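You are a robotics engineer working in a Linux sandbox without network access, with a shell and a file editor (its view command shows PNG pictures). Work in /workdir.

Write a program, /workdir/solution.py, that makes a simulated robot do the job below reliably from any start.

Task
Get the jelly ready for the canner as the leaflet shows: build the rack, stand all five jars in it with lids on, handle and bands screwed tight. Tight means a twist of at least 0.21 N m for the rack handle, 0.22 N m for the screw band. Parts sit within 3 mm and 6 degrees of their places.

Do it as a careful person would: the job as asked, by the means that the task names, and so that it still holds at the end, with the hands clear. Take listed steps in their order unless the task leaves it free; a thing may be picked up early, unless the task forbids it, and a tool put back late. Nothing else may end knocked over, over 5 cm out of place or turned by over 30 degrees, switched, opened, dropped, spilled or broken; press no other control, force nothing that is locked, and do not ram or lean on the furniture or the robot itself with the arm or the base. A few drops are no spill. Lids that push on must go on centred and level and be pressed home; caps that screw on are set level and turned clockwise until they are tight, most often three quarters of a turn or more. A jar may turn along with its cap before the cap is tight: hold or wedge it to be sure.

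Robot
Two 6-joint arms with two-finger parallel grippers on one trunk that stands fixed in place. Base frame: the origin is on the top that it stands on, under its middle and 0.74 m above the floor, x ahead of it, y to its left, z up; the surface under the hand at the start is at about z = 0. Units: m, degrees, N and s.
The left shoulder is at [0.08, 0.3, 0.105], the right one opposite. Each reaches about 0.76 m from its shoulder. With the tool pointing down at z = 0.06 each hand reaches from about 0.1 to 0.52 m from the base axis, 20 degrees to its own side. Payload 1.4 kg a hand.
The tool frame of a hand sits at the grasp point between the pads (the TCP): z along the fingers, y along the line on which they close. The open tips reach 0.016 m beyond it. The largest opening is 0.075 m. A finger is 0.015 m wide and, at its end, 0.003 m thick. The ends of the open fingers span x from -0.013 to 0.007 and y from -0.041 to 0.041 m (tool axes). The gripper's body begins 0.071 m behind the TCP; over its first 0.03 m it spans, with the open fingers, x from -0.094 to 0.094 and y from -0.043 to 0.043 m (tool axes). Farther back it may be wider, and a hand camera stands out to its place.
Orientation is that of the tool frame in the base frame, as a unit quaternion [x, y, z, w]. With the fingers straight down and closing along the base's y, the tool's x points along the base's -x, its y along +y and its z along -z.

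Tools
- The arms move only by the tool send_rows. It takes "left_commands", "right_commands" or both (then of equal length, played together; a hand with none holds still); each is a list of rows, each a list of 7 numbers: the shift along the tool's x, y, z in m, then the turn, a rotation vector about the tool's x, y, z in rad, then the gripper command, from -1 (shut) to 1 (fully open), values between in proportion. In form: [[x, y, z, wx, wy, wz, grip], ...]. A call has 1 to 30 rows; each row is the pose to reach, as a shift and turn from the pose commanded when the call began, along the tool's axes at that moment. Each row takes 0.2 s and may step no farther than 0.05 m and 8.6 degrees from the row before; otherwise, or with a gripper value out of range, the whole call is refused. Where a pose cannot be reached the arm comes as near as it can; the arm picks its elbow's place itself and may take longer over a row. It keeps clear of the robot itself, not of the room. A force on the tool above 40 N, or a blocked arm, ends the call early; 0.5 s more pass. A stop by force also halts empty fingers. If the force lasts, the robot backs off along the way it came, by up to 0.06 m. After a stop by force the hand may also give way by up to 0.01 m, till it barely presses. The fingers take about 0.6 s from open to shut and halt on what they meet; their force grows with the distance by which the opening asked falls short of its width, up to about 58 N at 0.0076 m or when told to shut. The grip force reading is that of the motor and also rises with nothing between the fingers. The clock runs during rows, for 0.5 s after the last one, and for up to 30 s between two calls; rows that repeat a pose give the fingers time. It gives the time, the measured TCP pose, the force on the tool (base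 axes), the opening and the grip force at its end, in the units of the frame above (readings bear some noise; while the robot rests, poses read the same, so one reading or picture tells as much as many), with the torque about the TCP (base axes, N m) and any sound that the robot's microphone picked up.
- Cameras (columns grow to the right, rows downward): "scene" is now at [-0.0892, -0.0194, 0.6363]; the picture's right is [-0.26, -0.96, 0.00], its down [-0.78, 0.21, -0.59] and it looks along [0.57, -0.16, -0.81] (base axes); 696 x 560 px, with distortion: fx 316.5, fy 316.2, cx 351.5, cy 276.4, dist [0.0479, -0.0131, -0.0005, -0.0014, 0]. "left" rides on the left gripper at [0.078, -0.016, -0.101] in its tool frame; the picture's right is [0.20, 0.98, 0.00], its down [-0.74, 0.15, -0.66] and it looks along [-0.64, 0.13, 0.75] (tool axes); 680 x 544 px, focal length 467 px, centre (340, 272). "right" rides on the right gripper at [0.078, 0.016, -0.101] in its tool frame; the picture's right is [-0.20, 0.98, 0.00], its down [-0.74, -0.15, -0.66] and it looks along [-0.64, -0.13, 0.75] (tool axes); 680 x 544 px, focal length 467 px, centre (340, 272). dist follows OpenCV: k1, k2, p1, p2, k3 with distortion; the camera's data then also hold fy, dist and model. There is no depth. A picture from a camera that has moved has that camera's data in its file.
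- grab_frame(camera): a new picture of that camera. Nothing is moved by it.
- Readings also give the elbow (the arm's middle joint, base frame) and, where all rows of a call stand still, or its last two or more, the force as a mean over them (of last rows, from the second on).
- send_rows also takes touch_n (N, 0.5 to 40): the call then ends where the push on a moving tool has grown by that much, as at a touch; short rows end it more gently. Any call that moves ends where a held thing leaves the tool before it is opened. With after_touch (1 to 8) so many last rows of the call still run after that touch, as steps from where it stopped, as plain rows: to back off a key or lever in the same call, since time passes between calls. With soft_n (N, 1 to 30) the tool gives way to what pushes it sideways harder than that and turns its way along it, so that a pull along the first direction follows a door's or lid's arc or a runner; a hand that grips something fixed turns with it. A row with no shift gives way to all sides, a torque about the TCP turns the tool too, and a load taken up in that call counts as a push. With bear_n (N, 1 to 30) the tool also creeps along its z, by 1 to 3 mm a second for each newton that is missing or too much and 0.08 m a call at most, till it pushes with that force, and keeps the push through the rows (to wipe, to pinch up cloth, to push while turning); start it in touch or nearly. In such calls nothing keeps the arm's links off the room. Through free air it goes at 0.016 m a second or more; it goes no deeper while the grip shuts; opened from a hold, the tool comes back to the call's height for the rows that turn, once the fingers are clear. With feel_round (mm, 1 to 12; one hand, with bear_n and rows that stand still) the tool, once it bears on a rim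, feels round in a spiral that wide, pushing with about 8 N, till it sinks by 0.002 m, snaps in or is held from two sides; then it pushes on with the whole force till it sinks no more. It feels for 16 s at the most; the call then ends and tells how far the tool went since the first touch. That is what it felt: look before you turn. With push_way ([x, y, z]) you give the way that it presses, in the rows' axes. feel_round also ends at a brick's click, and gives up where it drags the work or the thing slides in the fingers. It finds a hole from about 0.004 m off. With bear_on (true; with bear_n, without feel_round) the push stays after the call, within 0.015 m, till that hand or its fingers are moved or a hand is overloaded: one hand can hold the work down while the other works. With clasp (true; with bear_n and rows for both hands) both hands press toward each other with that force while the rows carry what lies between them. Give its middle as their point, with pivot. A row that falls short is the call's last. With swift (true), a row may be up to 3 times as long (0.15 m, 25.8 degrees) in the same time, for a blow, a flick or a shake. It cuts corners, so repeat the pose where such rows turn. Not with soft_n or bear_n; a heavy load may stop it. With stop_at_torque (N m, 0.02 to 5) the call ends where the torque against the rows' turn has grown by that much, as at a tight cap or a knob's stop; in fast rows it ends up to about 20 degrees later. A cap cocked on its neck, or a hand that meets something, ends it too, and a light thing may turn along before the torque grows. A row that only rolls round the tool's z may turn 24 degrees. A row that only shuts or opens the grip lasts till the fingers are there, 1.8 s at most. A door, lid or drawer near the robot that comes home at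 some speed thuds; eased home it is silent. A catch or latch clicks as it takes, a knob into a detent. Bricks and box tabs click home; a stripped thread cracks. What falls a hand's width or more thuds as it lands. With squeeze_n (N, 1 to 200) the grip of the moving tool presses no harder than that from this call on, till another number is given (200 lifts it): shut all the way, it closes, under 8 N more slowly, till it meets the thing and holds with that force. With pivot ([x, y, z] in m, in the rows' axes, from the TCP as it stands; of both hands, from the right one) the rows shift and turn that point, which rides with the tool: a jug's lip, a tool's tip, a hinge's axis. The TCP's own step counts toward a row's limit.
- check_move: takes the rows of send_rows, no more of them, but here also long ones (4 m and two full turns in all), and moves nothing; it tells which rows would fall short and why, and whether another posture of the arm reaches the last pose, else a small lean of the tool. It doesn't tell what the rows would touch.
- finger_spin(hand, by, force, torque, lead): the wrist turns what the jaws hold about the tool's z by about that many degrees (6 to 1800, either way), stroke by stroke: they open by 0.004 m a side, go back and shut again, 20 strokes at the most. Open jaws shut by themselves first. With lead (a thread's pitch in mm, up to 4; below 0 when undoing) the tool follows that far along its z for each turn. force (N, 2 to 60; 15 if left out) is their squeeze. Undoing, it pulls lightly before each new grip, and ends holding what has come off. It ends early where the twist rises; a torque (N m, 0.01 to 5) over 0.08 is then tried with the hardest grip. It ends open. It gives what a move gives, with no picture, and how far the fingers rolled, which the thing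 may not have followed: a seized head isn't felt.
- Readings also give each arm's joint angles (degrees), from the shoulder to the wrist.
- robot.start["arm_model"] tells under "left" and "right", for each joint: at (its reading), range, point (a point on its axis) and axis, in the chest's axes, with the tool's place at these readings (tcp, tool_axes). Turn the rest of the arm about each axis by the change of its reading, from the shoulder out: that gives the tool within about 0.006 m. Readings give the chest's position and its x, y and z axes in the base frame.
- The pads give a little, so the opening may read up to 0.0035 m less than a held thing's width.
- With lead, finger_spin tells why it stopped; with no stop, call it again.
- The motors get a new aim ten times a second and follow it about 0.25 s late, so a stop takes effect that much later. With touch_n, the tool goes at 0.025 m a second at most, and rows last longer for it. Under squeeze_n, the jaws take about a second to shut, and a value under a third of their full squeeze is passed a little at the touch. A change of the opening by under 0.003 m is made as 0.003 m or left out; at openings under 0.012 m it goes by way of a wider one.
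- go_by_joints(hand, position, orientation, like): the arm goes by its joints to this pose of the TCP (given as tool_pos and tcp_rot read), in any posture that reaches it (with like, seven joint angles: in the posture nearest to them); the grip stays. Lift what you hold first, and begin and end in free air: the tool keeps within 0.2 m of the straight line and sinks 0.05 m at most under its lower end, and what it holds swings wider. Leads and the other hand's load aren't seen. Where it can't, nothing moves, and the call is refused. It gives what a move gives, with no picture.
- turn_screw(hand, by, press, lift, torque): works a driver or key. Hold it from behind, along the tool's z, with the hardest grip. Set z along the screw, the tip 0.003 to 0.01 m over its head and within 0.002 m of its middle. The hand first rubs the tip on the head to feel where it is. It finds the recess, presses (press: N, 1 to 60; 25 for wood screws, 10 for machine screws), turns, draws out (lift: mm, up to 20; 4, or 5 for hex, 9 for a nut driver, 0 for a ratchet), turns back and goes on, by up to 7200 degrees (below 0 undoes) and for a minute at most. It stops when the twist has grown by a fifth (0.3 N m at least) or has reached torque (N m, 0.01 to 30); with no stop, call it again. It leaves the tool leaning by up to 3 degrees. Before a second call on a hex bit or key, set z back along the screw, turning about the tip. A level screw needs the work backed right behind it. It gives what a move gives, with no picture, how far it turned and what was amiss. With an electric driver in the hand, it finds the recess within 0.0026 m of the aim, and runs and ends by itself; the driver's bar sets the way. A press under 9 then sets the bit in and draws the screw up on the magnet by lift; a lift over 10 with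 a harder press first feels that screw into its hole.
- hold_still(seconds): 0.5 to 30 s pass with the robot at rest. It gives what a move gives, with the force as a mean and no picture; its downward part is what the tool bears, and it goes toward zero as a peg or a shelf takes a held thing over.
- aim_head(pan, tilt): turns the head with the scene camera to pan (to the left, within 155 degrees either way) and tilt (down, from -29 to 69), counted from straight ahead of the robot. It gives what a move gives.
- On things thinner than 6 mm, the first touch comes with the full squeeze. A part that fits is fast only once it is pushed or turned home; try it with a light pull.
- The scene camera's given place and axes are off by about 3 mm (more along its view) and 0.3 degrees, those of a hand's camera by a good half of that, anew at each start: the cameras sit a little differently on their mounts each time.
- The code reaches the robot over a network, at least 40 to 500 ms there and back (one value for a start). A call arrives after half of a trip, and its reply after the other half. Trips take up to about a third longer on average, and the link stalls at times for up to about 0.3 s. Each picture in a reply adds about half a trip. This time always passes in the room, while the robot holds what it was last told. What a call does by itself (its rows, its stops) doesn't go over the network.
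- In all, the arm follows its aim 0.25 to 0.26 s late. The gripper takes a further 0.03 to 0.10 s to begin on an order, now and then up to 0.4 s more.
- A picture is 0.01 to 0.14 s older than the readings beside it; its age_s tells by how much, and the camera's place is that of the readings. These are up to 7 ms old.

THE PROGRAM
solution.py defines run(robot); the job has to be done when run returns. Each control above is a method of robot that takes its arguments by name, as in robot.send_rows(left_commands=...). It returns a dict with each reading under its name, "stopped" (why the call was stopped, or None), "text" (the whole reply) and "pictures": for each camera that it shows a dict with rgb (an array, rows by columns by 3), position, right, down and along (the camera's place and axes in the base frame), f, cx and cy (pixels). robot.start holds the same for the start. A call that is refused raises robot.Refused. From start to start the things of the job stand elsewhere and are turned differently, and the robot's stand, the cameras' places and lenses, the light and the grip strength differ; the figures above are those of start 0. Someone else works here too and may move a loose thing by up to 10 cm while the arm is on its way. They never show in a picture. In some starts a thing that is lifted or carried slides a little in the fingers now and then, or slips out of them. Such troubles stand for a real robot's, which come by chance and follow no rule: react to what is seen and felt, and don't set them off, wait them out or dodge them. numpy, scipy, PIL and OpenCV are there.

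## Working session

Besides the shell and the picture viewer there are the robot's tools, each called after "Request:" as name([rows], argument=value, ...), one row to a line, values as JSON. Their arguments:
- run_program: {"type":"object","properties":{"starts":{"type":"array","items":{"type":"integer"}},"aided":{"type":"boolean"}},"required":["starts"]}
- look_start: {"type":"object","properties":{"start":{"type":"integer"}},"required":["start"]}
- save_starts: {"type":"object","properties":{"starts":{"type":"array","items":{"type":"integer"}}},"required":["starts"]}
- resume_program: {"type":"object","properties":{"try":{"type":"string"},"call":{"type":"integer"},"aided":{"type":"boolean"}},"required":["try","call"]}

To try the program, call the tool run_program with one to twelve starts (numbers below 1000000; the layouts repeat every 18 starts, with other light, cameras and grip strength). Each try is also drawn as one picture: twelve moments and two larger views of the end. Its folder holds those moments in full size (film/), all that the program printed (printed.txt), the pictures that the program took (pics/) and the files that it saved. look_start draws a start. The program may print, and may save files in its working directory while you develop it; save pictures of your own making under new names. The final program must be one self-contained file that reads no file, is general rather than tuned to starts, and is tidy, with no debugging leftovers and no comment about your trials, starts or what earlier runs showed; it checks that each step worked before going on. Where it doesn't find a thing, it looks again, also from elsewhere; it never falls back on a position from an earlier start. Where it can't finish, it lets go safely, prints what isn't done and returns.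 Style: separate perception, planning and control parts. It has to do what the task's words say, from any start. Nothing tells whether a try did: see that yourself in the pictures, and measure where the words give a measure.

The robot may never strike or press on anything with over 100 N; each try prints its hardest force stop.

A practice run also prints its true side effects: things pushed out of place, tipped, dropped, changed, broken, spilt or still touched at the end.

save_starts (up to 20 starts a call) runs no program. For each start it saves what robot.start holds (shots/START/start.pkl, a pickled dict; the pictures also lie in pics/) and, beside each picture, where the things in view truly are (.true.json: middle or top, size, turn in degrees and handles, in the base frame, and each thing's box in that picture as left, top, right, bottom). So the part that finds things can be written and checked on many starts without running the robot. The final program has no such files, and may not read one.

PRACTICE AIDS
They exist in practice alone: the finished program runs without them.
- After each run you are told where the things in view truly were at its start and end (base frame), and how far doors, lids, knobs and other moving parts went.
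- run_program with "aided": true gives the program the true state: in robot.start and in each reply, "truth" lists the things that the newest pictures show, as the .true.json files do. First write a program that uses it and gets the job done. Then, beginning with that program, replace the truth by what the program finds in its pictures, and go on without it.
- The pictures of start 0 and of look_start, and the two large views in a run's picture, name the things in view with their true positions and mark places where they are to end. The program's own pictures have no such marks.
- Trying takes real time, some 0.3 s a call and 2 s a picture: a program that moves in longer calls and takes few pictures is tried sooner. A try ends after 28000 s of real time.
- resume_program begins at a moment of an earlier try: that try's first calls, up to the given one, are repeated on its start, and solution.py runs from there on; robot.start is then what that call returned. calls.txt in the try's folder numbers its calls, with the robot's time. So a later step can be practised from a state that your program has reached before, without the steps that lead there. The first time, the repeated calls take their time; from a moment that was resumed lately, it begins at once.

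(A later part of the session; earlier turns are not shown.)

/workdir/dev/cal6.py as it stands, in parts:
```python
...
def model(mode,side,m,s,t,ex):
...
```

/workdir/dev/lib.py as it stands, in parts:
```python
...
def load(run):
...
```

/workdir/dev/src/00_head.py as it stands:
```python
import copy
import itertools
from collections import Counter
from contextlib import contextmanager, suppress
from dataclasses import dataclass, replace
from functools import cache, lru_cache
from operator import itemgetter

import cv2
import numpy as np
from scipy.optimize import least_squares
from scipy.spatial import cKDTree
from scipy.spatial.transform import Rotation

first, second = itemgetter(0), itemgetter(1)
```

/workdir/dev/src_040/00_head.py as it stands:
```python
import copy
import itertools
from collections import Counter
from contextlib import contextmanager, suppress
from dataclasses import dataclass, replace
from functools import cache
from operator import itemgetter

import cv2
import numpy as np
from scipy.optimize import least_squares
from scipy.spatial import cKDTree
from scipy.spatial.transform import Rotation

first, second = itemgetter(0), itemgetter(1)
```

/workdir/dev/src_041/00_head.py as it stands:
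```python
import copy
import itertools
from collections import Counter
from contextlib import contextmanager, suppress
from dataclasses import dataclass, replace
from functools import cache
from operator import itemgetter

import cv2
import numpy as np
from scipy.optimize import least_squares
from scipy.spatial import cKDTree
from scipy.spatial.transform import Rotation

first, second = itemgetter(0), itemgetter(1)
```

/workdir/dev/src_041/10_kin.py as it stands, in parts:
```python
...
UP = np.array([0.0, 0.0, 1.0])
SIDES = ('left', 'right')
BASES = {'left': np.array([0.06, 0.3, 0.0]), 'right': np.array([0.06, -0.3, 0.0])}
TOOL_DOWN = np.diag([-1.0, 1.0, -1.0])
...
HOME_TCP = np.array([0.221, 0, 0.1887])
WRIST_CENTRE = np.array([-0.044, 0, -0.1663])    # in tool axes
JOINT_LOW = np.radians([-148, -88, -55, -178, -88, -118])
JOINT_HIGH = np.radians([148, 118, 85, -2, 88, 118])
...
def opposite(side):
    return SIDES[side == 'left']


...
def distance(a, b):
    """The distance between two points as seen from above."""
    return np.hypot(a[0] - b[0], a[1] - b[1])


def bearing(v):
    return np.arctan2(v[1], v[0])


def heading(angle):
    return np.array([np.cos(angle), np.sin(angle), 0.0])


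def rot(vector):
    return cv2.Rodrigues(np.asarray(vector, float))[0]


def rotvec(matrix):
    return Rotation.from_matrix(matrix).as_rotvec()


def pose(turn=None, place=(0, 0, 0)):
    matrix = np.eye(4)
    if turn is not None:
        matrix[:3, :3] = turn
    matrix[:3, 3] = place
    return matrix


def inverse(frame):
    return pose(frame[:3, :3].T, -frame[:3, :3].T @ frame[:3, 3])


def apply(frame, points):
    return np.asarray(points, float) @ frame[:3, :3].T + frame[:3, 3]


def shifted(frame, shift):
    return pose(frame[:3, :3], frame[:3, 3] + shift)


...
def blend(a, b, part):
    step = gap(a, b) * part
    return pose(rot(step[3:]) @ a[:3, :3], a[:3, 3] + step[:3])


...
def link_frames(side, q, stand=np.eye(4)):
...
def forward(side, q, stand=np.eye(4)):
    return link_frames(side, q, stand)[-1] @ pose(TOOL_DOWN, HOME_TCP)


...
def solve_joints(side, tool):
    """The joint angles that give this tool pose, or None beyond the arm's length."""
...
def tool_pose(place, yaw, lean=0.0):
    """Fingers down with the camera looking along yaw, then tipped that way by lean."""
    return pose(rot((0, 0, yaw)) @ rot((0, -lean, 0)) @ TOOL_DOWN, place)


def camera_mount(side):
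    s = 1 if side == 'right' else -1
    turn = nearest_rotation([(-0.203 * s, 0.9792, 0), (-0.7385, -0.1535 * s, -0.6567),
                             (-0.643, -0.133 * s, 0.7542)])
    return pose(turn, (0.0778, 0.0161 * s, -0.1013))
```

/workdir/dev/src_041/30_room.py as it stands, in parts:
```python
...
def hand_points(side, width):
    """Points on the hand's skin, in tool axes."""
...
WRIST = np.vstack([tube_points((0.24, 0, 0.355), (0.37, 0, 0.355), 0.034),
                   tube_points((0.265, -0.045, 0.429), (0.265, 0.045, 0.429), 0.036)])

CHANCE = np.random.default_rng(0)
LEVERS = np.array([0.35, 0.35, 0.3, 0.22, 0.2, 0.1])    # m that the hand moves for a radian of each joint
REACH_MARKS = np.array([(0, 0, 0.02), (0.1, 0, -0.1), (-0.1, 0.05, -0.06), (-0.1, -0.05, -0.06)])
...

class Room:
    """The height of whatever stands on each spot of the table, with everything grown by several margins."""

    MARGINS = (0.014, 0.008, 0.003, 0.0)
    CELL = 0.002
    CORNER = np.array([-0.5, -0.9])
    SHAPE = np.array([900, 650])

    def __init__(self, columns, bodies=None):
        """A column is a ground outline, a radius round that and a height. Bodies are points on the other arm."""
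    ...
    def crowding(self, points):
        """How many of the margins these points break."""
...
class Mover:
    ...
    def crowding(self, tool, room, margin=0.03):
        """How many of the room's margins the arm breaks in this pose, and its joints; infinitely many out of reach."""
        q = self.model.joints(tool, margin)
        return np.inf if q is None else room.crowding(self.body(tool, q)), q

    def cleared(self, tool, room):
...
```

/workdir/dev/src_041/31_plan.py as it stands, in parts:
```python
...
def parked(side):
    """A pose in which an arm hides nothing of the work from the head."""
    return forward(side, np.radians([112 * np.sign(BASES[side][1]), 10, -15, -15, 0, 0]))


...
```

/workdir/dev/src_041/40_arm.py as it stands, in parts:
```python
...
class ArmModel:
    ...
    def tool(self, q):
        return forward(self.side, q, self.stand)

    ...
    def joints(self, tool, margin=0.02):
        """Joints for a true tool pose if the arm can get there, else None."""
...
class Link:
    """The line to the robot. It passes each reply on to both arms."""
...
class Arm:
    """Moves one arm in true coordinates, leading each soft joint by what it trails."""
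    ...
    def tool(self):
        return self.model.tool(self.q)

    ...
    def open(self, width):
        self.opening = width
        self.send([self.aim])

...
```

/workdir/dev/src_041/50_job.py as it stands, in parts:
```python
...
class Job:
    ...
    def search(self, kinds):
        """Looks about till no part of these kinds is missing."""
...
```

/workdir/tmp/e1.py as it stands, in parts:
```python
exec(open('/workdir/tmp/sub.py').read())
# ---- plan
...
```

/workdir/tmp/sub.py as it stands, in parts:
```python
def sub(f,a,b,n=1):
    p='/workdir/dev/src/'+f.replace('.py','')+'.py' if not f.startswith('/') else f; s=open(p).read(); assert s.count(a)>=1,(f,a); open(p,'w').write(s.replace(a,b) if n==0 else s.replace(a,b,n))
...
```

```bash
cd /workdir; python3 - <<'EOF'
import re
for l in open('runs/042_start0/printed.txt'):
    print(re.sub(r"'truth': \[.*", '', l)[:900])
EOF
```

```text
0 0 0.05 {'stopped': None, 'text': "right hand would fall short: row 17, 18, 19, 20, 21, 22, 23, 24, 25, 26, 27, 28 (row 17: the arm would meet the robot's body; short by 0.012 m and 0.0 degrees; no clear posture reaches the last pose from here)", 'right hand would fall short': "row 17, 18, 19, 20, 21, 22, 23, 24, 25, 26, 27, 28 (row 17: the arm would meet the robot's body; short by 0.012 m and 0.0 degrees; no clear posture reaches the last pose from here)", 

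-20 0 0.03 {'stopped': None, 'text': "right hand would fall short: row 20, 21, 22, 23, 24, 25, 26, 27, 28 (row 20: the arm would meet the robot's body; short by 0.009 m and 0.0 degrees; no clear posture reaches the last pose from here)", 'right hand would fall short': "row 20, 21, 22, 23, 24, 25, 26, 27, 28 (row 20: the arm would meet the robot's body; short by 0.009 m and 0.0 degrees; no clear posture reaches the last pose from here)", 

-10 60 0.03 {'stopped': None, 'text': "right hand would fall short: row 21, 22, 23, 24, 25, 26, 27, 28 (row 21: the arm would meet the robot's body; short by 0.011 m and 0.0 degrees; no clear posture reaches the last pose from here)", 'right hand would fall short': "row 21, 22, 23, 24, 25, 26, 27, 28 (row 21: the arm would meet the robot's body; short by 0.011 m and 0.0 degrees; no clear posture reaches the last pose from here)", 

10 90 0.05 {'stopped': None, 'text': "right hand would fall short: row 19, 20, 21, 22, 23, 24, 25, 26, 27, 28 (row 19: the arm would meet the robot's body; short by 0.012 m and 0.0 degrees; no clear posture reaches the last pose from here)", 'right hand would fall short': "row 19, 20, 21, 22, 23, 24, 25, 26, 27, 28 (row 19: the arm would meet the robot's body; short by 0.012 m and 0.0 degrees; no clear posture reaches the last pose from here)", 

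0 180 0.05 {'stopped': None, 'text': 'right hand would fall short: row 1, 2, 3, 4, 5, 6, 7, 8, 9, 10, 11, 12, 13, 14, 15, 16, 17, 18, 19, 20, 21, 22, 23, 24, 25, 26, 27, 28 (row 1: joint 6 at its end (1 is at the shoulder); short by 0.025 m and 54.0 degrees; no clear posture reaches the last pose from here)', 'right hand would fall short': 'row 1, 2, 3, 4, 5, 6, 7, 8, 9, 10, 11, 12, 13, 14, 15, 16, 17, 18, 19, 20, 21, 22, 23, 24, 25, 26, 27, 28 (row 1: joint 6 at its end (1 is at the shoulder); short by 0.025 m and 54.0 degrees; no clear posture reaches the last pose from here)', 

right hand would fall short: row 28 (row 28: the arm would meet the robot's body; short by 0.012 m and 0.0 degrees; no clear posture reaches the last pose from here; it does with the tool turned by [7.0, 13.0, 0.0] degrees about the base axes)
```

```bash
cd /workdir; cat > tmp/probe_tail.py <<'EOF'

def run(robot):
    import pickle, re, time
    link = Link(robot); arms = {s: Arm(link, s) for s in SIDES}
    rng = np.random.default_rng(1); out = []; t0 = time.time()
    def ok(side, t):
        q = solve_joints(side, t)
        return q is not None and np.all((q > JOINT_LOW + .03) & (q < JOINT_HIGH - .03)) and distance(apply(t, WRIST_CENTRE), BASES[side]) > 0.04
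    while len(out) < 2200 and time.time() - t0 < 1100:
        side = SIDES[len(out) % 2]; start = forward(side, arms[side].aim)
        cat = rng.choice(['own', 'own', 'own', 'mast', 'mast', 'otherbase', 'otherhand'])
        for _ in range(3000):
            if cat == 'own': centre = BASES[side]; a = rng.uniform(-1.8, 1.8); r = rng.uniform(0.04, 0.12)
            elif cat == 'mast': centre = np.zeros(3); a = rng.uniform(-1.5, 1.5); r = rng.uniform(0.0, 0.1)
            elif cat == 'otherbase': centre = BASES[opposite(side)]; a = rng.uniform(-1.6, 1.6); r = rng.uniform(0.0, 0.1)
            else: centre = arms[opposite(side)].tool[:3, 3] * (1, 1, 0); a = rng.uniform(-3.1, 3.1); r = rng.uniform(0.0, 0.05)
            z = rng.choice([rng.uniform(0.015, 0.09), rng.uniform(0.05, 0.22)]) + 0.06 * (cat == 'otherhand')
            lean = rng.choice([rng.uniform(-35, 40), rng.uniform(-100, 100)])
            end = tool_pose(centre + r * heading(a) + z * UP, rng.uniform(-np.pi, np.pi), np.radians(lean))
            end = end @ pose(rot((rng.normal(0, .08), 0, 0)))
            way = heading(a + rng.normal(0, .3)) * 0.174
            tools = [shifted(end, way * (1 - k / 29)) for k in range(30)]
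            good = list(itertools.takewhile(lambda t: ok(side, t), tools))
            if len(good) >= 18: break
        else: continue
        rows = []
        for t in good:
            s = inverse(start) @ t
            rows.append([*s[:3, 3].tolist(), *rotvec(s[:3, :3]).tolist(), 0.5])
        try: text = robot.check_move(**{side + '_commands': rows})['text']
        except robot.Refused as e: text = 'REFUSED ' + str(e)
        out.append(dict(side=side, cat=str(cat), tools=good, text=text))
    pickle.dump(dict(out=out, reads={s: arms[s].read for s in SIDES}), open('probe.pkl', 'wb'))
    print(len(out), time.time() - t0)
EOF
cat dev/src/00_head.py dev/src/10_kin.py dev/src/40_arm.py tmp/probe_tail.py > solution.py
```

```text
(no output)
```

Request:
run_program(starts=[0], aided=true)

```text
start 0: the program ran to its end; ended at 135 s after 299 calls; force stops 0; side effects: kt shirt is still touched; picture: runs/043_start0/film.png
truly, at the start (base frame, m): canning rack plate middle [0.323, -0.193, 0.026], turned 8.0 degrees; rack spacer middle [0.484, -0.102, 0.013], turned -142.0 degrees; jar divider middle [0.406, -0.475, 0.015], turned -90.0 degrees; small jelly jar middle [0.472, 0.203, 0.039], turned -90.0 degrees; flat jar lid middle [0.397, 0.027, 0.019], turned -90.0 degrees; small jelly jar middle [0.472, 0.115, 0.039], turned -90.0 degrees; flat jar lid middle [0.322, 0.203, 0.019], turned -90.0 degrees; small jelly jar middle [0.495, 0.01, 0.039], turned 158.0 degrees; flat jar lid middle [0.322, 0.115, 0.019], turned -90.0 degrees; small jelly jar middle [0.397, 0.203, 0.039], turned -90.0 degrees; flat jar lid middle [0.322, 0.027, 0.019], turned -90.0 degrees; small jelly jar middle [0.397, 0.115, 0.039], turned -90.0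 degrees; flat jar lid middle [0.247, 0.203, 0.019], turned -90.0 degrees; screw band middle [0.141, 0.092, 0.007], turned 70.0 degrees; screw band middle [0.147, 0.004, 0.007], turned -56.0 degrees; screw band middle [0.254, -0.546, 0.015], turned 3.0 degrees
truly, at the end (base frame, m): canning rack plate middle [0.323, -0.193, 0.026], turned 8.0 degrees; rack spacer middle [0.484, -0.102, 0.013], turned -142.0 degrees; jar divider middle [0.406, -0.475, 0.015], turned -90.0 degrees; small jelly jar middle [0.472, 0.203, 0.039], turned -90.0 degrees; flat jar lid middle [0.397, 0.027, 0.019], turned -90.0 degrees; small jelly jar middle [0.472, 0.115, 0.039], turned -90.0 degrees; flat jar lid middle [0.322, 0.203, 0.019], turned -90.0 degrees; small jelly jar middle [0.495, 0.01, 0.039], turned 158.0 degrees; flat jar lid middle [0.322, 0.115, 0.019], turned -90.0 degrees; small jelly jar middle [0.397, 0.203, 0.039], turned -90.0 degrees; flat jar lid middle [0.322, 0.027, 0.019], turned -90.0 degrees; small jelly jar middle [0.397, 0.115, 0.039], turned -90.0 degrees; flat jar lid middle [0.247, 0.203, 0.019], turned -90.0 degrees; screw band middle [0.141, 0.092, 0.007], turned 70.0 degrees; screw band middle [0.147, 0.004, 0.007], turned -56.0 degrees; screw band middle [0.254, -0.546, 0.015], turned 3.0 degrees
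299 1100.4059629440308
```

```bash
cd /workdir; cat > tmp/pa.py <<'EOF'
exec(open('/workdir/dev/lib.py').read())
import re, collections
D=pickle.load(open('/workdir/runs/043_start0/probe.pkl','rb')); out=D['out']
why=collections.Counter(); S=[]
for o in out:
    m=re.search(r'\(row (\d+): ([^;]*); short by ([\d.]+) m and ([\d.]+)',o['text'])
    k=(o['cat'], m[2] if m else o['text'][:40], m and m[1]=='1'); why[k]+=1
    o['row']=int(m[1]) if m else None; o['why']=m[2] if m else None; o['short']=float(m[3]) if m else 0
if __name__=='__main__':
  for k,v in sorted(why.items(),key=str): print(k,v)
  print([o['short'] for o in out if o['row'] and o['row']>1][:60])
EOF
python3 tmp/pa.py
```

```text
('mast', "the arm would meet the robot's body", False) 49
('mast', "the arm would meet the robot's body", True) 24
('mast', 'every row is in reach', None) 11
('mast', 'joint 4 at its end (1 is at the shoulder)', True) 1
('mast', 'joint 6 at its end (1 is at the shoulder)', True) 5
('mast', 'the arm would meet the other arm', True) 3
('otherbase', "the arm would meet the robot's body", False) 13
('otherbase', "the arm would meet the robot's body", True) 3
('otherbase', 'joint 4 at its end (1 is at the shoulder)', True) 1
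('otherbase', 'joint 6 at its end (1 is at the shoulder)', True) 5
('otherbase', 'the arm would meet the other arm', False) 14
('otherbase', 'the arm would meet the other arm', True) 2
('otherhand', 'every row is in reach', None) 27
('otherhand', 'the arm would meet the other arm', False) 5
('otherhand', 'the arm would meet the other arm', True) 8
('own', "the arm can't take that pose from this posture", True) 1
('own', "the arm would meet the robot's body", False) 89
('own', "the arm would meet the robot's body", True) 12
('own', 'every row is in reach', None) 19
('own', 'joint 6 at its end (1 is at the shoulder)', True) 7
[0.007, 0.007, 0.006, 0.004, 0.008, 0.008, 0.007, 0.007, 0.005, 0.006, 0.007, 0.009, 0.007, 0.004, 0.007, 0.005, 0.008, 0.009, 0.004, 0.005, 0.004, 0.005, 0.007, 0.006, 0.007, 0.007, 0.006, 0.004, 0.008, 0.009, 0.008, 0.006, 0.005, 0.007, 0.004, 0.004, 0.007, 0.008, 0.009, 0.006, 0.007, 0.004, 0.008, 0.005, 0.009, 0.007, 0.009, 0.007, 0.005, 0.004, 0.008, 0.004, 0.007, 0.006, 0.007, 0.007, 0.007, 0.005, 0.008, 0.006]
```

```bash
cd /workdir; cat > tmp/pb.py <<'EOF'
exec(open('/workdir/tmp/pa.py').read().replace("__name__=='__main__'","False"))
def pcs(side,tool,width=0.05625):
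    H=hand_points(side,round(width,3)); cam=np.linalg.norm(H-camera_mount(side)[:3,3],axis=1)<.03
    fing=(H[:,2]>-.068)&~cam; motor=(H[:,2]<-.086)&(H[:,0]<-.012)&~cam
    q=solve_joints(side,tool); L=link_frames(side,q)
    return dict(fing=apply(tool,H[fing]),cam=apply(tool,H[cam]),motor=apply(tool,H[motor]),palm=apply(tool,H[~fing&~cam&~motor]),wrist=apply(L[3],WRIST),fore=apply(L[2],FOREARM)),L,q
if __name__=='__main__':
  for cat in ('own','mast','otherbase'):
    rows=[]
    for o in out:
      if o['cat']==cat and o['row'] and o['row']>1 and 'body' in o['why']:
        side=o['side']; t=o['tools'][o['row']-1]; tp=o['tools'][o['row']-2]; t=blend(t,tp,o['short']/0.006)
        P,L,q=pcs(side,t)
        c={'own':BASES[side],'mast':np.zeros(3),'otherbase':BASES[opposite(side)]}[cat]
        best=[]
        for k,p in P.items():
            if k=='fore' and cat=='own': continue
            d=np.hypot(*(p-c)[:,:2].T); i=d.argmin(); best.append((d[i]*1e3,k,p[i,2]*1e3,np.degrees(bearing(p[i]-c))))
        best.sort(); H=np.vstack([P[k] for k in('fing','cam','motor','palm')])
        up=cKDTree(apply(L[1],np.linspace((0.02,0,0.105),(0.02,0,0.369),60))).query(H)[0].min()*1e3
        rows.append((best[0][1],best[0][2],'%s %-5s r%4.0f z%4.0f b%5.0f | %-5s r%4.0f z%4.0f | up %3.0f tcp r%.0f q%s'%(side[0],best[0][1],best[0][0],best[0][2],best[0][3],best[1][1],best[1][0],best[1][2],up,1e3*distance(t[:3,3],c),np.degrees(q).round().astype(int)[:3])))
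    print(cat); print('\n'.join(r[2] for r in sorted(rows)))
EOF
python3 tmp/pb.py
```

```text
own
l cam   r  81 z  40 b   59 | wrist r  91 z 237 | up  81 tcp r210 q[ 48 -29  65]
l cam   r  66 z  82 b  -73 | wrist r  71 z 284 | up  50 tcp r216 q[-79 -39  61]
l cam   r  69 z  96 b  -38 | wrist r  75 z 299 | up  50 tcp r219 q[-39 -38  57]
r cam   r  59 z 117 b  -53 | wrist r  68 z 301 | up  52 tcp r132 q[  4 -40  56]
l cam   r  63 z 118 b   64 | palm  r 106 z 136 | up  46 tcp r190 q[ 77 -20  51]
l cam   r  61 z 129 b  -75 | palm  r 108 z 147 | up  47 tcp r187 q[-81 -20  48]
r cam   r  56 z 130 b   98 | palm  r  98 z 150 | up  44 tcp r192 q[ 80 -26  50]
l cam   r  47 z 142 b   52 | palm  r  85 z 165 | up  43 tcp r178 q[ 77 -31  49]
l cam   r  45 z 159 b  -77 | palm  r  95 z 175 | up  45 tcp r169 q[-75 -24  45]
l cam   r  57 z 164 b   88 | fing  r  85 z  53 | up  50 tcp r117 q[35 -7 51]
l cam   r  30 z 168 b  -59 | palm  r  41 z 165 | up  33 tcp r74 q[ -4 -24  54]
l cam   r 113 z 172 b   62 | fing  r 117 z 100 | up  97 tcp r147 q[96 -8 42]
l cam   r  13 z 172 b  120 | wrist r  38 z 351 | up  43 tcp r158 q[107 -46  44]
r cam   r  36 z 174 b  -24 | palm  r  88 z 187 | up  42 tcp r152 q[-21 -23  43]
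l cam   r  35 z 181 b   55 | palm  r  83 z 193 | up  43 tcp r149 q[ 47 -22  42]
r cam   r  30 z 181 b   14 | palm  r  64 z 183 | up  38 tcp r123 q[-43 -25  46]
l cam   r  50 z 182 b   40 | palm  r  99 z 164 | up  40 tcp r125 q[41 -7 42]
l cam   r  37 z 192 b  -23 | palm  r  87 z 192 | up  38 tcp r124 q[-28 -14  42]
l cam   r  58 z 198 b  -43 | palm  r  60 z 203 | up  50 tcp r96 q[ 21 -32  45]
r cam   r   4 z 208 b  136 | palm  r  50 z 220 | up  34 tcp r109 q[ 21 -31  41]
r cam   r  21 z 218 b  -22 | palm  r  63 z 203 | up  35 tcp r96 q[-60 -18  41]
l cam   r  23 z 221 b  -69 | fing  r  76 z  74 | up  33 tcp r95 q[-86 -15  41]
r cam   r  23 z 222 b   -2 | palm  r  70 z 205 | up  36 tcp r101 q[-12 -16  40]
r fing  r  85 z -24 b  -40 | palm  r  90 z -21 | up  76 tcp r177 q[-2 25 63]
l fing  r  71 z  25 b   12 | palm  r  77 z 102 | up  62 tcp r149 q[52 25 60]
r fing  r  65 z  44 b  -13 | palm  r  72 z  74 | up  61 tcp r147 q[-45  -4  65]
r fing  r 110 z  51 b  -64 | palm  r 118 z  86 | up  98 tcp r170 q[-34  11  54]
l fing  r  95 z  52 b   60 | palm  r 102 z  73 | up  87 tcp r188 q[ 65 -24  63]
l fing  r  60 z  53 b  -28 | cam   r  85 z 193 | up  53 tcp r91 q[-7 -2 45]
r fing  r 118 z  62 b   76 | palm  r 131 z  82 | up 107 tcp r159 q[59  9 45]
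r fing  r  81 z  64 b  -43 | palm  r  95 z  84 | up  72 tcp r125 q[-18   4  53]
l fing  r  82 z  68 b   30 | palm  r  92 z 102 | up  67 tcp r148 q[58 -3 55]
r fing  r 113 z  68 b  -82 | palm  r 121 z  92 | up  96 tcp r161 q[-73 -14  52]
l fing  r 111 z  69 b   70 | palm  r 115 z  84 | up  98 tcp r217 q[ 57 -23  59]
r fing  r  79 z  74 b   28 | palm  r  87 z  89 | up  62 tcp r170 q[ 25 -29  58]
l fing  r  75 z  75 b   21 | palm  r  92 z  89 | up  65 tcp r116 q[-7 15 50]
l fing  r  80 z  75 b   -5 | palm  r  89 z  98 | up  62 tcp r144 q[ -3 -25  58]
l fing  r  68 z  75 b  -77 | cam   r  84 z 214 | up  54 tcp r96 q[-69  -7  40]
l fing  r  73 z  81 b  -37 | palm  r  79 z 105 | up  54 tcp r114 q[-38 -24  56]
r fing  r 116 z  85 b  -88 | palm  r 124 z 123 | up  99 tcp r174 q[-57   4  49]
l fing  r  76 z  88 b   11 | palm  r  81 z 108 | up  58 tcp r129 q[ 12 -31  59]
l fing  r  81 z  91 b  -25 | palm  r  89 z 111 | up  64 tcp r135 q[-10 -30  58]
l fing  r  78 z  98 b   20 | palm  r  87 z 123 | up  60 tcp r142 q[ -1 -25  54]
r fing  r 110 z 100 b   78 | cam   r 116 z 157 | up  90 tcp r150 q[ 83 -10  45]
r fing  r  83 z 101 b  -10 | palm  r  89 z 125 | up  63 tcp r154 q[-21 -31  58]
r fing  r  79 z 104 b   26 | palm  r  89 z 127 | up  60 tcp r144 q[ 12 -24  52]
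l fing  r  78 z 105 b   30 | palm  r  87 z 128 | up  59 tcp r160 q[ 17 -29  52]
r fing  r  98 z 105 b  -66 | palm  r 106 z 130 | up  78 tcp r153 q[-69 -29  53]
l fing  r  85 z 107 b  -33 | palm  r  96 z 129 | up  66 tcp r143 q[-54 -20  51]
r fing  r  79 z 112 b  -13 | palm  r  88 z 130 | up  60 tcp r147 q[-14 -32  53]
r fing  r  75 z 114 b   49 | palm  r  85 z 134 | up  56 tcp r128 q[ 60 -26  48]
l fing  r  76 z 114 b  -14 | palm  r  82 z 133 | up  56 tcp r122 q[ -9 -27  50]
r fing  r  72 z 116 b   16 | palm  r  79 z 139 | up  53 tcp r111 q[ 20 -26  49]
r fing  r  75 z 116 b   38 | palm  r  87 z 138 | up  56 tcp r116 q[ 33 -24  49]
r fing  r  80 z 117 b  -18 | palm  r  87 z 140 | up  61 tcp r145 q[-38 -26  54]
l fing  r  77 z 118 b    8 | palm  r  85 z 125 | up  57 tcp r131 q[  3 -29  51]
r fing  r  81 z 120 b  -14 | palm  r  89 z 128 | up  61 tcp r166 q[-15 -32  52]
r fing  r  73 z 123 b  -85 | palm  r  84 z 148 | up  56 tcp r121 q[-111  -20   49]
l fing  r  79 z 123 b    9 | palm  r  85 z 149 | up  61 tcp r137 q[ -2 -35  53]
l fing  r  73 z 125 b   -1 | palm  r  83 z 149 | up  57 tcp r122 q[ -2 -30  49]
l fing  r  75 z 125 b   41 | palm  r  82 z 142 | up  57 tcp r169 q[ 44 -30  49]
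r fing  r  73 z 126 b    7 | palm  r  89 z 171 | up  57 tcp r108 q[-14 -11  40]
r fing  r  71 z 126 b  -95 | palm  r  80 z 150 | up  56 tcp r122 q[-82 -32  48]
r fing  r  72 z 127 b   79 | palm  r  85 z 147 | up  57 tcp r116 q[105 -11  47]
r fing  r  69 z 129 b   34 | palm  r  78 z 143 | up  54 tcp r124 q[ 49 -27  47]
r fing  r  68 z 130 b  -31 | palm  r  78 z 150 | up  56 tcp r121 q[-64 -14  48]
l fing  r  78 z 132 b  -55 | palm  r  86 z 157 | up  60 tcp r155 q[-81 -21  51]
l fing  r  67 z 134 b  -12 | palm  r  76 z 158 | up  55 tcp r117 q[-29 -29  46]
l fing  r  72 z 141 b   23 | wrist r  78 z 328 | up  57 tcp r128 q[ 39 -37  50]
l fing  r  66 z 143 b   28 | palm  r  75 z 166 | up  57 tcp r115 q[ 49 -29  45]
l fing  r  64 z 145 b   65 | palm  r  70 z 164 | up  52 tcp r119 q[ 59 -36  48]
r fing  r  67 z 145 b   57 | palm  r  75 z 165 | up  57 tcp r131 q[ 37 -32  47]
l fing  r  69 z 150 b  -31 | palm  r  76 z 170 | up  57 tcp r123 q[-43 -37  48]
r fing  r  63 z 152 b   -8 | cam   r  65 z 257 | up  58 tcp r117 q[ 24 -20  44]
r fing  r  64 z 158 b   57 | palm  r  70 z 178 | up  53 tcp r109 q[ 50 -32  45]
r fing  r  66 z 162 b  -11 | palm  r  74 z 184 | up  58 tcp r122 q[-33 -33  46]
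l fing  r  57 z 180 b  -30 | palm  r  65 z 200 | up  56 tcp r112 q[-11 -37  42]
l palm  r  63 z 132 b  -38 | fing  r  64 z 118 | up  51 tcp r137 q[-14 -40  56]
l palm  r  10 z 194 b  -22 | cam   r  10 z 188 | up  32 tcp r84 q[ 33 -47  48]
r wrist r  89 z 160 b   20 | motor r  98 z  90 | up  79 tcp r212 q[24 -6 79]
l wrist r  86 z 241 b  -61 | fing  r  90 z  45 | up  84 tcp r186 q[-56 -30  67]
l wrist r  66 z 258 b   35 | palm  r  88 z  91 | up  69 tcp r149 q[ 42 -39  65]
r wrist r  65 z 260 b  -73 | motor r  91 z 208 | up  84 tcp r174 q[-66 -39  64]
l wrist r  59 z 268 b  136 | cam   r  74 z  48 | up  59 tcp r153 q[128 -41  64]
l wrist r  56 z 286 b  -51 | cam   r  69 z  91 | up  51 tcp r204 q[-44 -44  58]
l wrist r  53 z 294 b -103 | cam   r  68 z 104 | up  51 tcp r199 q[-94 -45  61]
l wrist r  30 z 297 b -137 | motor r  50 z 237 | up  50 tcp r130 q[-123  -51   59]
r wrist r  28 z 312 b  -32 | motor r  53 z 256 | up  56 tcp r120 q[-48 -51  55]
l wrist r  52 z 315 b   -7 | fing  r  68 z 126 | up  52 tcp r131 q[  2 -44  54]
mast
l cam   r  32 z  72 b    8 | motor r  65 z 212 | up 233 tcp r183 q[-81   3  31]
r cam   r  14 z 108 b   15 | fore  r  59 z 325 | up 257 tcp r156 q[83 14 15]
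l cam   r   7 z 128 b  -15 | palm  r  53 z 155 | up 243 tcp r152 q[-81   4  21]
r cam   r  40 z 142 b   48 | palm  r  47 z 138 | up 208 tcp r81 q[74  4 39]
l cam   r  18 z 154 b  124 | wrist r  41 z 353 | up 155 tcp r146 q[-87  -6  24]
r cam   r   5 z 158 b  -82 | palm  r  54 z 164 | up 142 tcp r107 q[ 74 -11  42]
r cam   r  21 z 163 b -105 | palm  r  53 z 186 | up 182 tcp r100 q[78 -4 28]
r cam   r  22 z 164 b   79 | palm  r  42 z 164 | up 223 tcp r54 q[73 20 16]
l cam   r   8 z 198 b  115 | palm  r  47 z 193 | up 185 tcp r86 q[-75  -2  29]
l cam   r   2 z 216 b -141 | palm  r  24 z 242 | up 221 tcp r105 q[-84  12  -4]
r cam   r   3 z 237 b   93 | palm  r  20 z 259 | up 213 tcp r116 q[87  4 -2]
r fing  r  54 z  27 b  -13 | cam   r  67 z 186 | up 181 tcp r76 q[58 17 35]
l fing  r  52 z  30 b   43 | cam   r 109 z 155 | up 194 tcp r66 q[-54  26  41]
l fing  r  59 z  34 b   14 | palm  r  95 z 152 | up 188 tcp r90 q[-59  -3  54]
r fing  r  57 z  72 b  -57 | palm  r  67 z  93 | up 151 tcp r106 q[72 14 33]
l fing  r  61 z  74 b   32 | cam   r  61 z 193 | up 165 tcp r97 q[-67  18  24]
r fing  r  59 z  77 b   -6 | palm  r  74 z  98 | up 141 tcp r98 q[74 28 10]
l fing  r  40 z  99 b   48 | palm  r  40 z 118 | up  73 tcp r153 q[-86   1  34]
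l fing  r  48 z  99 b  -17 | fore  r  48 z 341 | up 152 tcp r98 q[-85  28  -2]
r fing  r  39 z 107 b   38 | palm  r  40 z 128 | up 191 tcp r87 q[85 13 18]
r fing  r  55 z 112 b    4 | palm  r  63 z 136 | up 235 tcp r92 q[76 13 17]
l fing  r  28 z 119 b  -71 | palm  r  36 z 138 | up 245 tcp r106 q[-83  20  10]
r fing  r  38 z 123 b    1 | palm  r  46 z 130 | up 125 tcp r104 q[85 12 17]
l fing  r  32 z 125 b   53 | palm  r  36 z 147 | up 162 tcp r94 q[-87   6  23]
r fing  r  16 z 133 b  -70 | palm  r  17 z 145 | up  95 tcp r116 q[91 -7 34]
l fing  r  37 z 143 b  -57 | palm  r  44 z 161 | up 241 tcp r101 q[-78   7  30]
l fing  r  29 z 149 b  -69 | palm  r  39 z 172 | up 243 tcp r93 q[-80  18  10]
r fing  r  29 z 150 b   -9 | palm  r  38 z 180 | up 110 tcp r79 q[ 86 -20  46]
l fing  r  24 z 156 b   21 | palm  r  33 z 188 | up 152 tcp r76 q[-87  -2  21]
l fing  r   1 z 182 b -103 | wrist r   2 z 319 | up 204 tcp r94 q[-98   8   6]
r fing  r 148 z 186 b  -33 | palm  r 163 z 200 | up  84 tcp r194 q[ 48 -58  77]
l fing  r  24 z 188 b  -79 | fore  r  31 z 347 | up 237 tcp r82 q[-88  17  -1]
l fing  r   4 z 198 b -166 | palm  r   5 z 225 | up 104 tcp r64 q[-95 -24  40]
r fing  r   1 z 242 b  -61 | palm  r   6 z 314 | up 198 tcp r43 q[116 -22  27]
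r fore  r  40 z 283 b   -7 | wrist r  46 z 265 | up 194 tcp r102 q[86 21 14]
l fore  r  17 z 297 b    6 | wrist r  17 z 338 | up 191 tcp r74 q[-91  11  17]
r fore  r   5 z 307 b -102 | fing  r  45 z 103 | up 170 tcp r109 q[94 36 -9]
l fore  r  27 z 318 b    3 | wrist r  29 z 321 | up 171 tcp r86 q[-89  17   8]
l fore  r  43 z 332 b    5 | fing  r  45 z  87 | up 167 tcp r122 q[-86  25   5]
r fore  r  15 z 341 b   -3 | palm  r  15 z 144 | up 237 tcp r127 q[91 18  7]
r fore  r   6 z 364 b   39 | wrist r  43 z 286 | up 240 tcp r134 q[105  26  -2]
l fore  r  18 z 373 b    2 | fing  r  27 z 180 | up 239 tcp r80 q[-91  19  -2]
r fore  r   0 z 394 b -118 | cam   r  31 z 170 | up 227 tcp r151 q[ 97  32 -21]
l wrist r  50 z 199 b    5 | cam   r  54 z  34 | up 164 tcp r191 q[-86  -8  50]
l wrist r  18 z 242 b   -2 | cam   r  29 z  91 | up 210 tcp r142 q[-92  -8  37]
r wrist r   3 z 247 b  -47 | fing  r  23 z 166 | up 165 tcp r76 q[97 -9 29]
l wrist r  10 z 287 b  159 | cam   r  11 z 127 | up 241 tcp r145 q[-99 -15  40]
l wrist r   2 z 315 b  -14 | fing  r   4 z 162 | up 198 tcp r117 q[-102    4   15]
l wrist r   4 z 338 b   -5 | cam   r   6 z 158 | up 266 tcp r151 q[-94  -8  34]
otherbase
l cam   r  78 z 145 b  111 | wrist r  85 z 207 | up 234 tcp r122 q[-79  45 -29]
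r cam   r 107 z 201 b -111 | fing  r 109 z 121 | up 232 tcp r151 q[ 77  39 -22]
r fing  r  66 z  29 b  -17 | palm  r 126 z  18 | up 248 tcp r101 q[74 51 25]
r fing  r  54 z  37 b    8 | palm  r 114 z  34 | up 266 tcp r88 q[70 55  5]
r fing  r  84 z  82 b  -25 | palm  r 110 z 153 | up 273 tcp r119 q[77 38 25]
l fing  r  77 z 100 b   57 | palm  r  86 z 100 | up 262 tcp r145 q[-93  40  20]
l fing  r  65 z 160 b   41 | palm  r  76 z 181 | up 276 tcp r130 q[-83  29  -3]
r wrist r  93 z 180 b  -53 | fing  r  99 z 103 | up 245 tcp r167 q[ 80  37 -10]
r wrist r  60 z 206 b  -79 | palm  r  77 z  59 | up 285 tcp r164 q[87 45  3]
r wrist r  61 z 214 b  -91 | fing  r  83 z 106 | up 274 tcp r134 q[90 32  0]
r wrist r  56 z 233 b  -65 | cam   r 113 z  40 | up 271 tcp r197 q[84 37 -8]
l wrist r 117 z 236 b   81 | fing  r 122 z 141 | up 240 tcp r206 q[-88  20   6]
l wrist r  46 z 238 b   44 | motor r  90 z 183 | up 285 tcp r189 q[-85  41  -7]
```

```bash
cd /workdir; cat > tmp/pc.py <<'EOF'
exec(open('/workdir/tmp/pb.py').read().replace("__name__=='__main__'","False"))
# per path: signed features per row
def feats(side,t,who):
    q=solve_joints(side,t); L=link_frames(side,q); H=hand_points(side,0.056)
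    body=H[H[:,2]<-0.045]; P=np.vstack([apply(t,body),apply(L[3],WRIST)])
    if who==side: U=apply(inverse(L[1]),P)
    else: U=apply(inverse(link_frames(who,D['reads'][who])[1]),P)
    up=np.linalg.norm(U-np.c_[np.full(len(U),.02),np.zeros(len(U)),np.clip(U[:,2],.105,.369)],axis=1).min()
    B=P-BASES[who]
    res=[up]
    for half in (0,.02,.035,.05):
      for top in (.04,.07,.1):
        res.append(np.linalg.norm(B-np.c_[np.zeros(len(B)),np.clip(B[:,1],-half,half),np.clip(B[:,2],0,top)],axis=1).min())
    return res
S=[]
for o in out:
    if o['cat'] in('own','otherbase') and (o['row'] is None or o['row']>1 and 'meet' in o['why']):
        who=o['side'] if o['cat']=='own' else opposite(o['side'])
        S.append((o,np.array([feats(o['side'],t,who) for t in o['tools']])))
pickle.dump(S,open('/workdir/tmp/pc.pkl','wb'))
best=[]
for j,(half,top) in enumerate(itertools.product((0,.02,.035,.05),(.04,.07,.1))):
  for Ru in (.056,.06,.064,.068):
    for Rb in np.arange(.06,.125,.004):
      early=[]
      for o,F in S:
        if o['cat']!='own' or o['row'] is None: continue
        hit=np.nonzero((F[:,0]<Ru)|(F[:,1+j]<Rb))[0]
        early.append(6*(o['row']-1-(hit[0] if len(hit) else len(F)+2)))
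      e=np.array(early); best.append((e.mean()+150*np.mean(e<3),half,top,Ru,Rb,(e<3).sum(),e.mean(),np.percentile(e,90),e.min()))
for b in sorted(best)[:8]: print(np.round(b,3))
_,half,top,Ru,Rb,*_=sorted(best)[0]; j=list(itertools.product((0,.02,.035,.05),(.04,.07,.1))).index((half,top))
for o,F in S:
    if o['row']:
        f=F[o['row']-2]
        if o['cat']!='own' or (f[0]>Ru and f[1+j]>Rb): print(o['cat'],o['side'],o['why'][-12:],'up %.0f base %.0f'%(f[0]*1e3,f[1+j]*1e3),(1e3*(o['tools'][o['row']-2][:3,3])).round(), o['tools'][0][:3,2].round(2), np.degrees(solve_joints(o['side'],o['tools'][o['row']-2])).round())
EOF
python3 tmp/pc.py
```

```text
('mast', "the arm would meet the robot's body", False) 49
('mast', "the arm would meet the robot's body", True) 24
('mast', 'every row is in reach', None) 11
('mast', 'joint 4 at its end (1 is at the shoulder)', True) 1
('mast', 'joint 6 at its end (1 is at the shoulder)', True) 5
('mast', 'the arm would meet the other arm', True) 3
('otherbase', "the arm would meet the robot's body", False) 13
('otherbase', "the arm would meet the robot's body", True) 3
('otherbase', 'joint 4 at its end (1 is at the shoulder)', True) 1
('otherbase', 'joint 6 at its end (1 is at the shoulder)', True) 5
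('otherbase', 'the arm would meet the other arm', False) 14
('otherbase', 'the arm would meet the other arm', True) 2
('otherhand', 'every row is in reach', None) 27
('otherhand', 'the arm would meet the other arm', False) 5
('otherhand', 'the arm would meet the other arm', True) 8
('own', "the arm can't take that pose from this posture", True) 1
('own', "the arm would meet the robot's body", False) 89
('own', "the arm would meet the robot's body", True) 12
('own', 'every row is in reach', None) 19
('own', 'joint 6 at its end (1 is at the shoulder)', True) 7
[0.007, 0.007, 0.006, 0.004, 0.008, 0.008, 0.007, 0.007, 0.005, 0.006, 0.007, 0.009, 0.007, 0.004, 0.007, 0.005, 0.008, 0.009, 0.004, 0.005, 0.004, 0.005, 0.007, 0.006, 0.007, 0.007, 0.006, 0.004, 0.008, 0.009, 0.008, 0.006, 0.005, 0.007, 0.004, 0.004, 0.007, 0.008, 0.009, 0.006, 0.007, 0.004, 0.008, 0.005, 0.009, 0.007, 0.009, 0.007, 0.005, 0.004, 0.008, 0.004, 0.007, 0.006, 0.007, 0.007, 0.007, 0.005, 0.008, 0.006]
[26.697  0.05   0.07   0.064  0.072  3.    21.64  54.    -6.   ]
[ 27.371   0.05    0.04    0.068   0.076   3.     22.315  48.    -18.   ]
[27.506  0.05   0.07   0.064  0.076  2.    24.135 54.    -6.   ]
[28.18   0.05   0.07   0.068  0.072  2.    24.809 55.2    0.   ]
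[ 28.315   0.05    0.04    0.064   0.076   6.     18.202  43.2   -18.   ]
[ 28.449   0.05    0.04    0.064   0.08    5.     20.022  49.2   -12.   ]
[28.719  0.05   0.07   0.068  0.076  1.    27.034 55.2    0.   ]
[28.719  0.05   0.1    0.068  0.068  1.    27.034 54.     0.   ]
otherbase right he other arm up 46 base 112 [213. 403. 117.] [-0.1   0.99  0.13] [  72.   62.  -26. -135.  -23.    3.]
otherbase left he other arm up 40 base 100 [ 191. -280.   51.] [-0.3  -0.73 -0.61] [-70.  47. -24. -67.  32.  26.]
otherbase right robot's body up 60 base 39 [144. 197.  50.] [ 0.66  0.42 -0.62] [ 90.  32.  -0. -66.  41.  47.]
own left robot's body up 72 base 82 [ 60. 202.  85.] [-0.24  0.35 -0.91] [-70.  -7.  40.  -8.   6. -23.]
otherbase left robot's body up 41 base 69 [ 146. -204.   66.] [ 0.26 -0.58 -0.77] [-83.  30.  -3. -65. -11. -10.]
otherbase right robot's body up 73 base 58 [ 93. 138.  16.] [-0.45  0.14 -0.88] [ 81.  37. -10. -31. -28. -81.]
otherbase right robot's body up 50 base 42 [222. 265.  48.] [ 0.84  0.51 -0.19] [  86.   45.    4. -120.   54.   16.]
otherbase right robot's body up 67 base 81 [ 82. 154.  71.] [-0.21  0.07 -0.97] [ 77.  40. -24. -17. -13.  93.]
otherbase left he other arm up 53 base 103 [ 115. -235.   92.] [-0.43 -0.3  -0.85] [-71.  55. -47. -18.  30. -96.]
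otherbase right he other arm up 39 base 72 [214. 282.  58.] [ 0.55  0.7  -0.46] [ 81.  40.  -5. -95.  26.  14.]
otherbase right he other arm up 46 base 79 [174. 240.  28.] [-0.3   0.53 -0.79] [ 72.  50. -31. -47. -27. -29.]
otherbase left robot's body up 61 base 54 [ 185. -224.  113.] [ 0.85 -0.52  0.1 ] [ -93.   40.   20. -161.  -61.   10.]
otherbase right robot's body up 71 base 66 [148. 307.  42.] [-0.45  0.89  0.04] [  70.   55.    5. -153.  -46.    2.]
otherbase left robot's body up 122 base 101 [103. -98.  65.] [ 0.26 -0.32 -0.91] [-88.  20.   6. -45. -15. -19.]
otherbase right he other arm up 52 base 61 [209. 264.  44.] [ 0.68  0.72 -0.09] [  85.   44.   17. -145.   38.    4.]
otherbase right he other arm up 33 base 97 [152. 206.  87.] [-0.07  0.47 -0.88] [ 78.  40. -29. -38.  -9. -19.]
own left robot's body up 65 base 103 [143. 226. 117.] [-0.02 -0.1  -0.99] [-10. -37.  42.  -5.   6. -69.]
otherbase left robot's body up 37 base 57 [ 243. -243.   81.] [ 0.88 -0.37 -0.3 ] [-84.  41.  -7. -91. -57. -26.]
otherbase right robot's body up 99 base 60 [153. 269.  33.] [-0.12  0.99  0.12] [  74.   51.   25. -173.  -23.    3.]
otherbase left he other arm up 42 base 118 [ 136. -192.  137.] [ 0.36 -0.44 -0.83] [-85.  32. -27. -35. -18. -33.]
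otherbase right robot's body up 43 base 64 [225. 192.  70.] [ 0.84  0.23 -0.49] [ 84.  37.  -8. -60.  54.  54.]
otherbase left he other arm up 49 base 59 [ 188. -244.   47.] [ 0.5  -0.75 -0.43] [ -83.   32.   14. -108.  -23.  -13.]
otherbase right he other arm up 35 base 92 [126. 224.  49.] [-0.37  0.26 -0.89] [ 71.  52. -34. -26. -26. 103.]
otherbase right he other arm up 47 base 161 [147. 220. 171.] [-0.18  0.69 -0.7 ] [ 76.  29. -24. -47. -20. -22.]
own left robot's body up 97 base 74 [ 89. 444.  50.] [ 0.14 -0.17 -0.98] [ 96.  -8.  42. -24.   7. -31.]
otherbase right he other arm up 117 base 86 [115. 219. 112.] [ 0.12  0.98 -0.17] [  85.   17.   36. -134.    2.   -0.]
otherbase left robot's body up 42 base 62 [ 102. -184.   46.] [-0.02 -0.1  -1.  ] [-79.  45. -29. -21.   2. -95.]
otherbase left he other arm up 37 base 91 [ 285. -251.  166.] [ 0.97 -0.19  0.15] [ -84.   52.  -12. -157.  -71.   24.]
otherbase left he other arm up 32 base 124 [ 190. -240.   72.] [-0.13 -0.42 -0.9 ] [ -67.   45.  -27.  -38.   16. -108.]
otherbase right robot's body up 68 base 64 [176. 268.  51.] [ 0.12  0.99 -0.12] [  77.   38.   25. -146.   -6.   -0.]
```

```bash
cd /workdir; cat > tmp/ed1.py <<'EOF'
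exec(open('/workdir/tmp/sub.py').read())
sub('30_room.py', '''CHANCE = np.random.default_rng(0)
''', '''CHANCE = np.random.default_rng(0)
''')
sub('30_room.py', '''class Room:
    """The height''', '''@cache
def palm_points(side):
    """Points on the hand behind its fingers, in tool axes."""
    points = hand_points(side, 0.056)
    return points[points[:, 2] < -0.045][::2]


def box_distance(points, low, high):
    return np.linalg.norm(points - np.clip(points, low, high), axis=1).min()


def leeway(side, read):
    """How much nearer to the arms' feet and upper arms a hand may come before the robot halts it."""
    links = link_frames(side, read)
    points = np.vstack([apply(links[5] @ pose(TOOL_DOWN, HOME_TCP), palm_points(side)), apply(links[3], WRIST)])
    uppers = apply(inverse(links[1]), points) - (0.02, 0, 0), points - BASES[opposite(side)]
    return min(*(box_distance(upper, (0, 0, 0.1), (0, 0, 0.37)) - 0.058 for upper in uppers),
               *(box_distance(points - base, (0, -0.05, 0), (0, 0.05, 0.07)) - 0.066 for base in BASES.values()))


class Room:
    """The height''')
sub('30_room.py', '''        q = self.model.joints(tool, margin)
        return np.inf if q is None else room.crowding(self.body(tool, q)), q
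''', '''        if (q := self.model.joints(tool, margin)) is None:
            return np.inf, None
        broken = room.crowding(self.body(tool, q))
        if broken < len(room.MARGINS) and min(distance(tool[:3, 3], base) for base in BASES.values()) < 0.28:
            broken = max(broken, int(np.sum(leeway(self.side, q - self.model.offset) < np.array(room.MARGINS))))
        return broken, q
''')
EOF
cat tmp/sub.py; python3 tmp/ed1.py; cat > tmp/pd.py <<'EOF'
exec(open('/workdir/dev/lib.py').read())
import time,re
print('parked',[leeway(s,solve_joints(s,parked(s))) for s in SIDES], len(palm_points('left')))
t=time.time(); q=solve_joints('left',parked('left'))
for _ in range(1000): leeway('left',q)
print('ms',time.time()-t)
for d in sorted(glob.glob('/workdir/runs/041*')):
    if not os.path.exists(d+'/log.pkl'): continue
    log,P=load(d.split('/')[-1]); res=[]
    for n,e in enumerate(P):
        if e is None or e['cam']=='scene': continue
        s=e['cam']; st=e['state'][s]; l=leeway(s,st['q']-st['values'][:6])*1e3
        if l<10: res.append('%d%s%s:%.0f'%(n,s[0],(st['cargo'] or ['-'])[0][0],l))
    print(d[-3:],' '.join(res), '| ASTRAY',[int(x) for x in re.findall(r'p(\d+) ASTRAY',open(d+'/notes.txt').read())])
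EOF
python3 tmp/pd.py
```

```text
def sub(f,a,b,n=1):
    p='/workdir/dev/src/'+f.replace('.py','')+'.py' if not f.startswith('/') else f; s=open(p).read(); assert s.count(a)>=1,(f,a); open(p,'w').write(s.replace(a,b) if n==0 else s.replace(a,b,n))
def between(f,a,b,new):
    p='/workdir/dev/src/'+f.replace('.py','')+'.py' if not f.startswith('/') else f; s=open(p).read(); i=s.index(a); j=s.index(b,i+1) if b else len(s); open(p,'w').write(s[:i]+new+s[j:])
parked [np.float64(0.10035530350777508), np.float64(0.10035530350777508)] 347
ms 0.248915433883667
100  | ASTRAY []
101  | ASTRAY []
102 125ls:10 126ls:10 131l-:4 169rs:2 172rs:2 173rs:0 179l-:-4 182r-:3 225l-:3 226l-:-7 230l-:1 | ASTRAY [178, 179]
103  | ASTRAY [172]
104 235r-:-18 270r-:-4 271r-:-13 273r-:4 274r-:-5 | ASTRAY [233, 235, 271]
105 110l-:-3 128l-:-9 134lb:10 172r-:9 173r-:5 | ASTRAY [122, 122, 123, 124]
106 72l-:-3 138r-:-20 139r-:6 229l-:10 | ASTRAY [142]
107 29rh:-9 200rs:-0 203rs:-1 204rs:-0 222rs:0 225rs:-0 226rs:-2 231r-:10 232r-:2 247l-:-26 248l-:-25 292r-:-37 306rs:10 309rs:8 310rs:3 | ASTRAY [246, 248]
108 201r-:8 202r-:5 241l-:-23 242l-:-23 281r-:-6 282r-:-5 283r-:-4 284r-:-5 285r-:-5 286r-:-7 287r-:-7 288r-:-7 289rb:-7 | ASTRAY [242]
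109 216l-:-3 | ASTRAY [216]
110 151l-:-23 152l-:-23 223r-:-16 | ASTRAY [152]
111  | ASTRAY []
```

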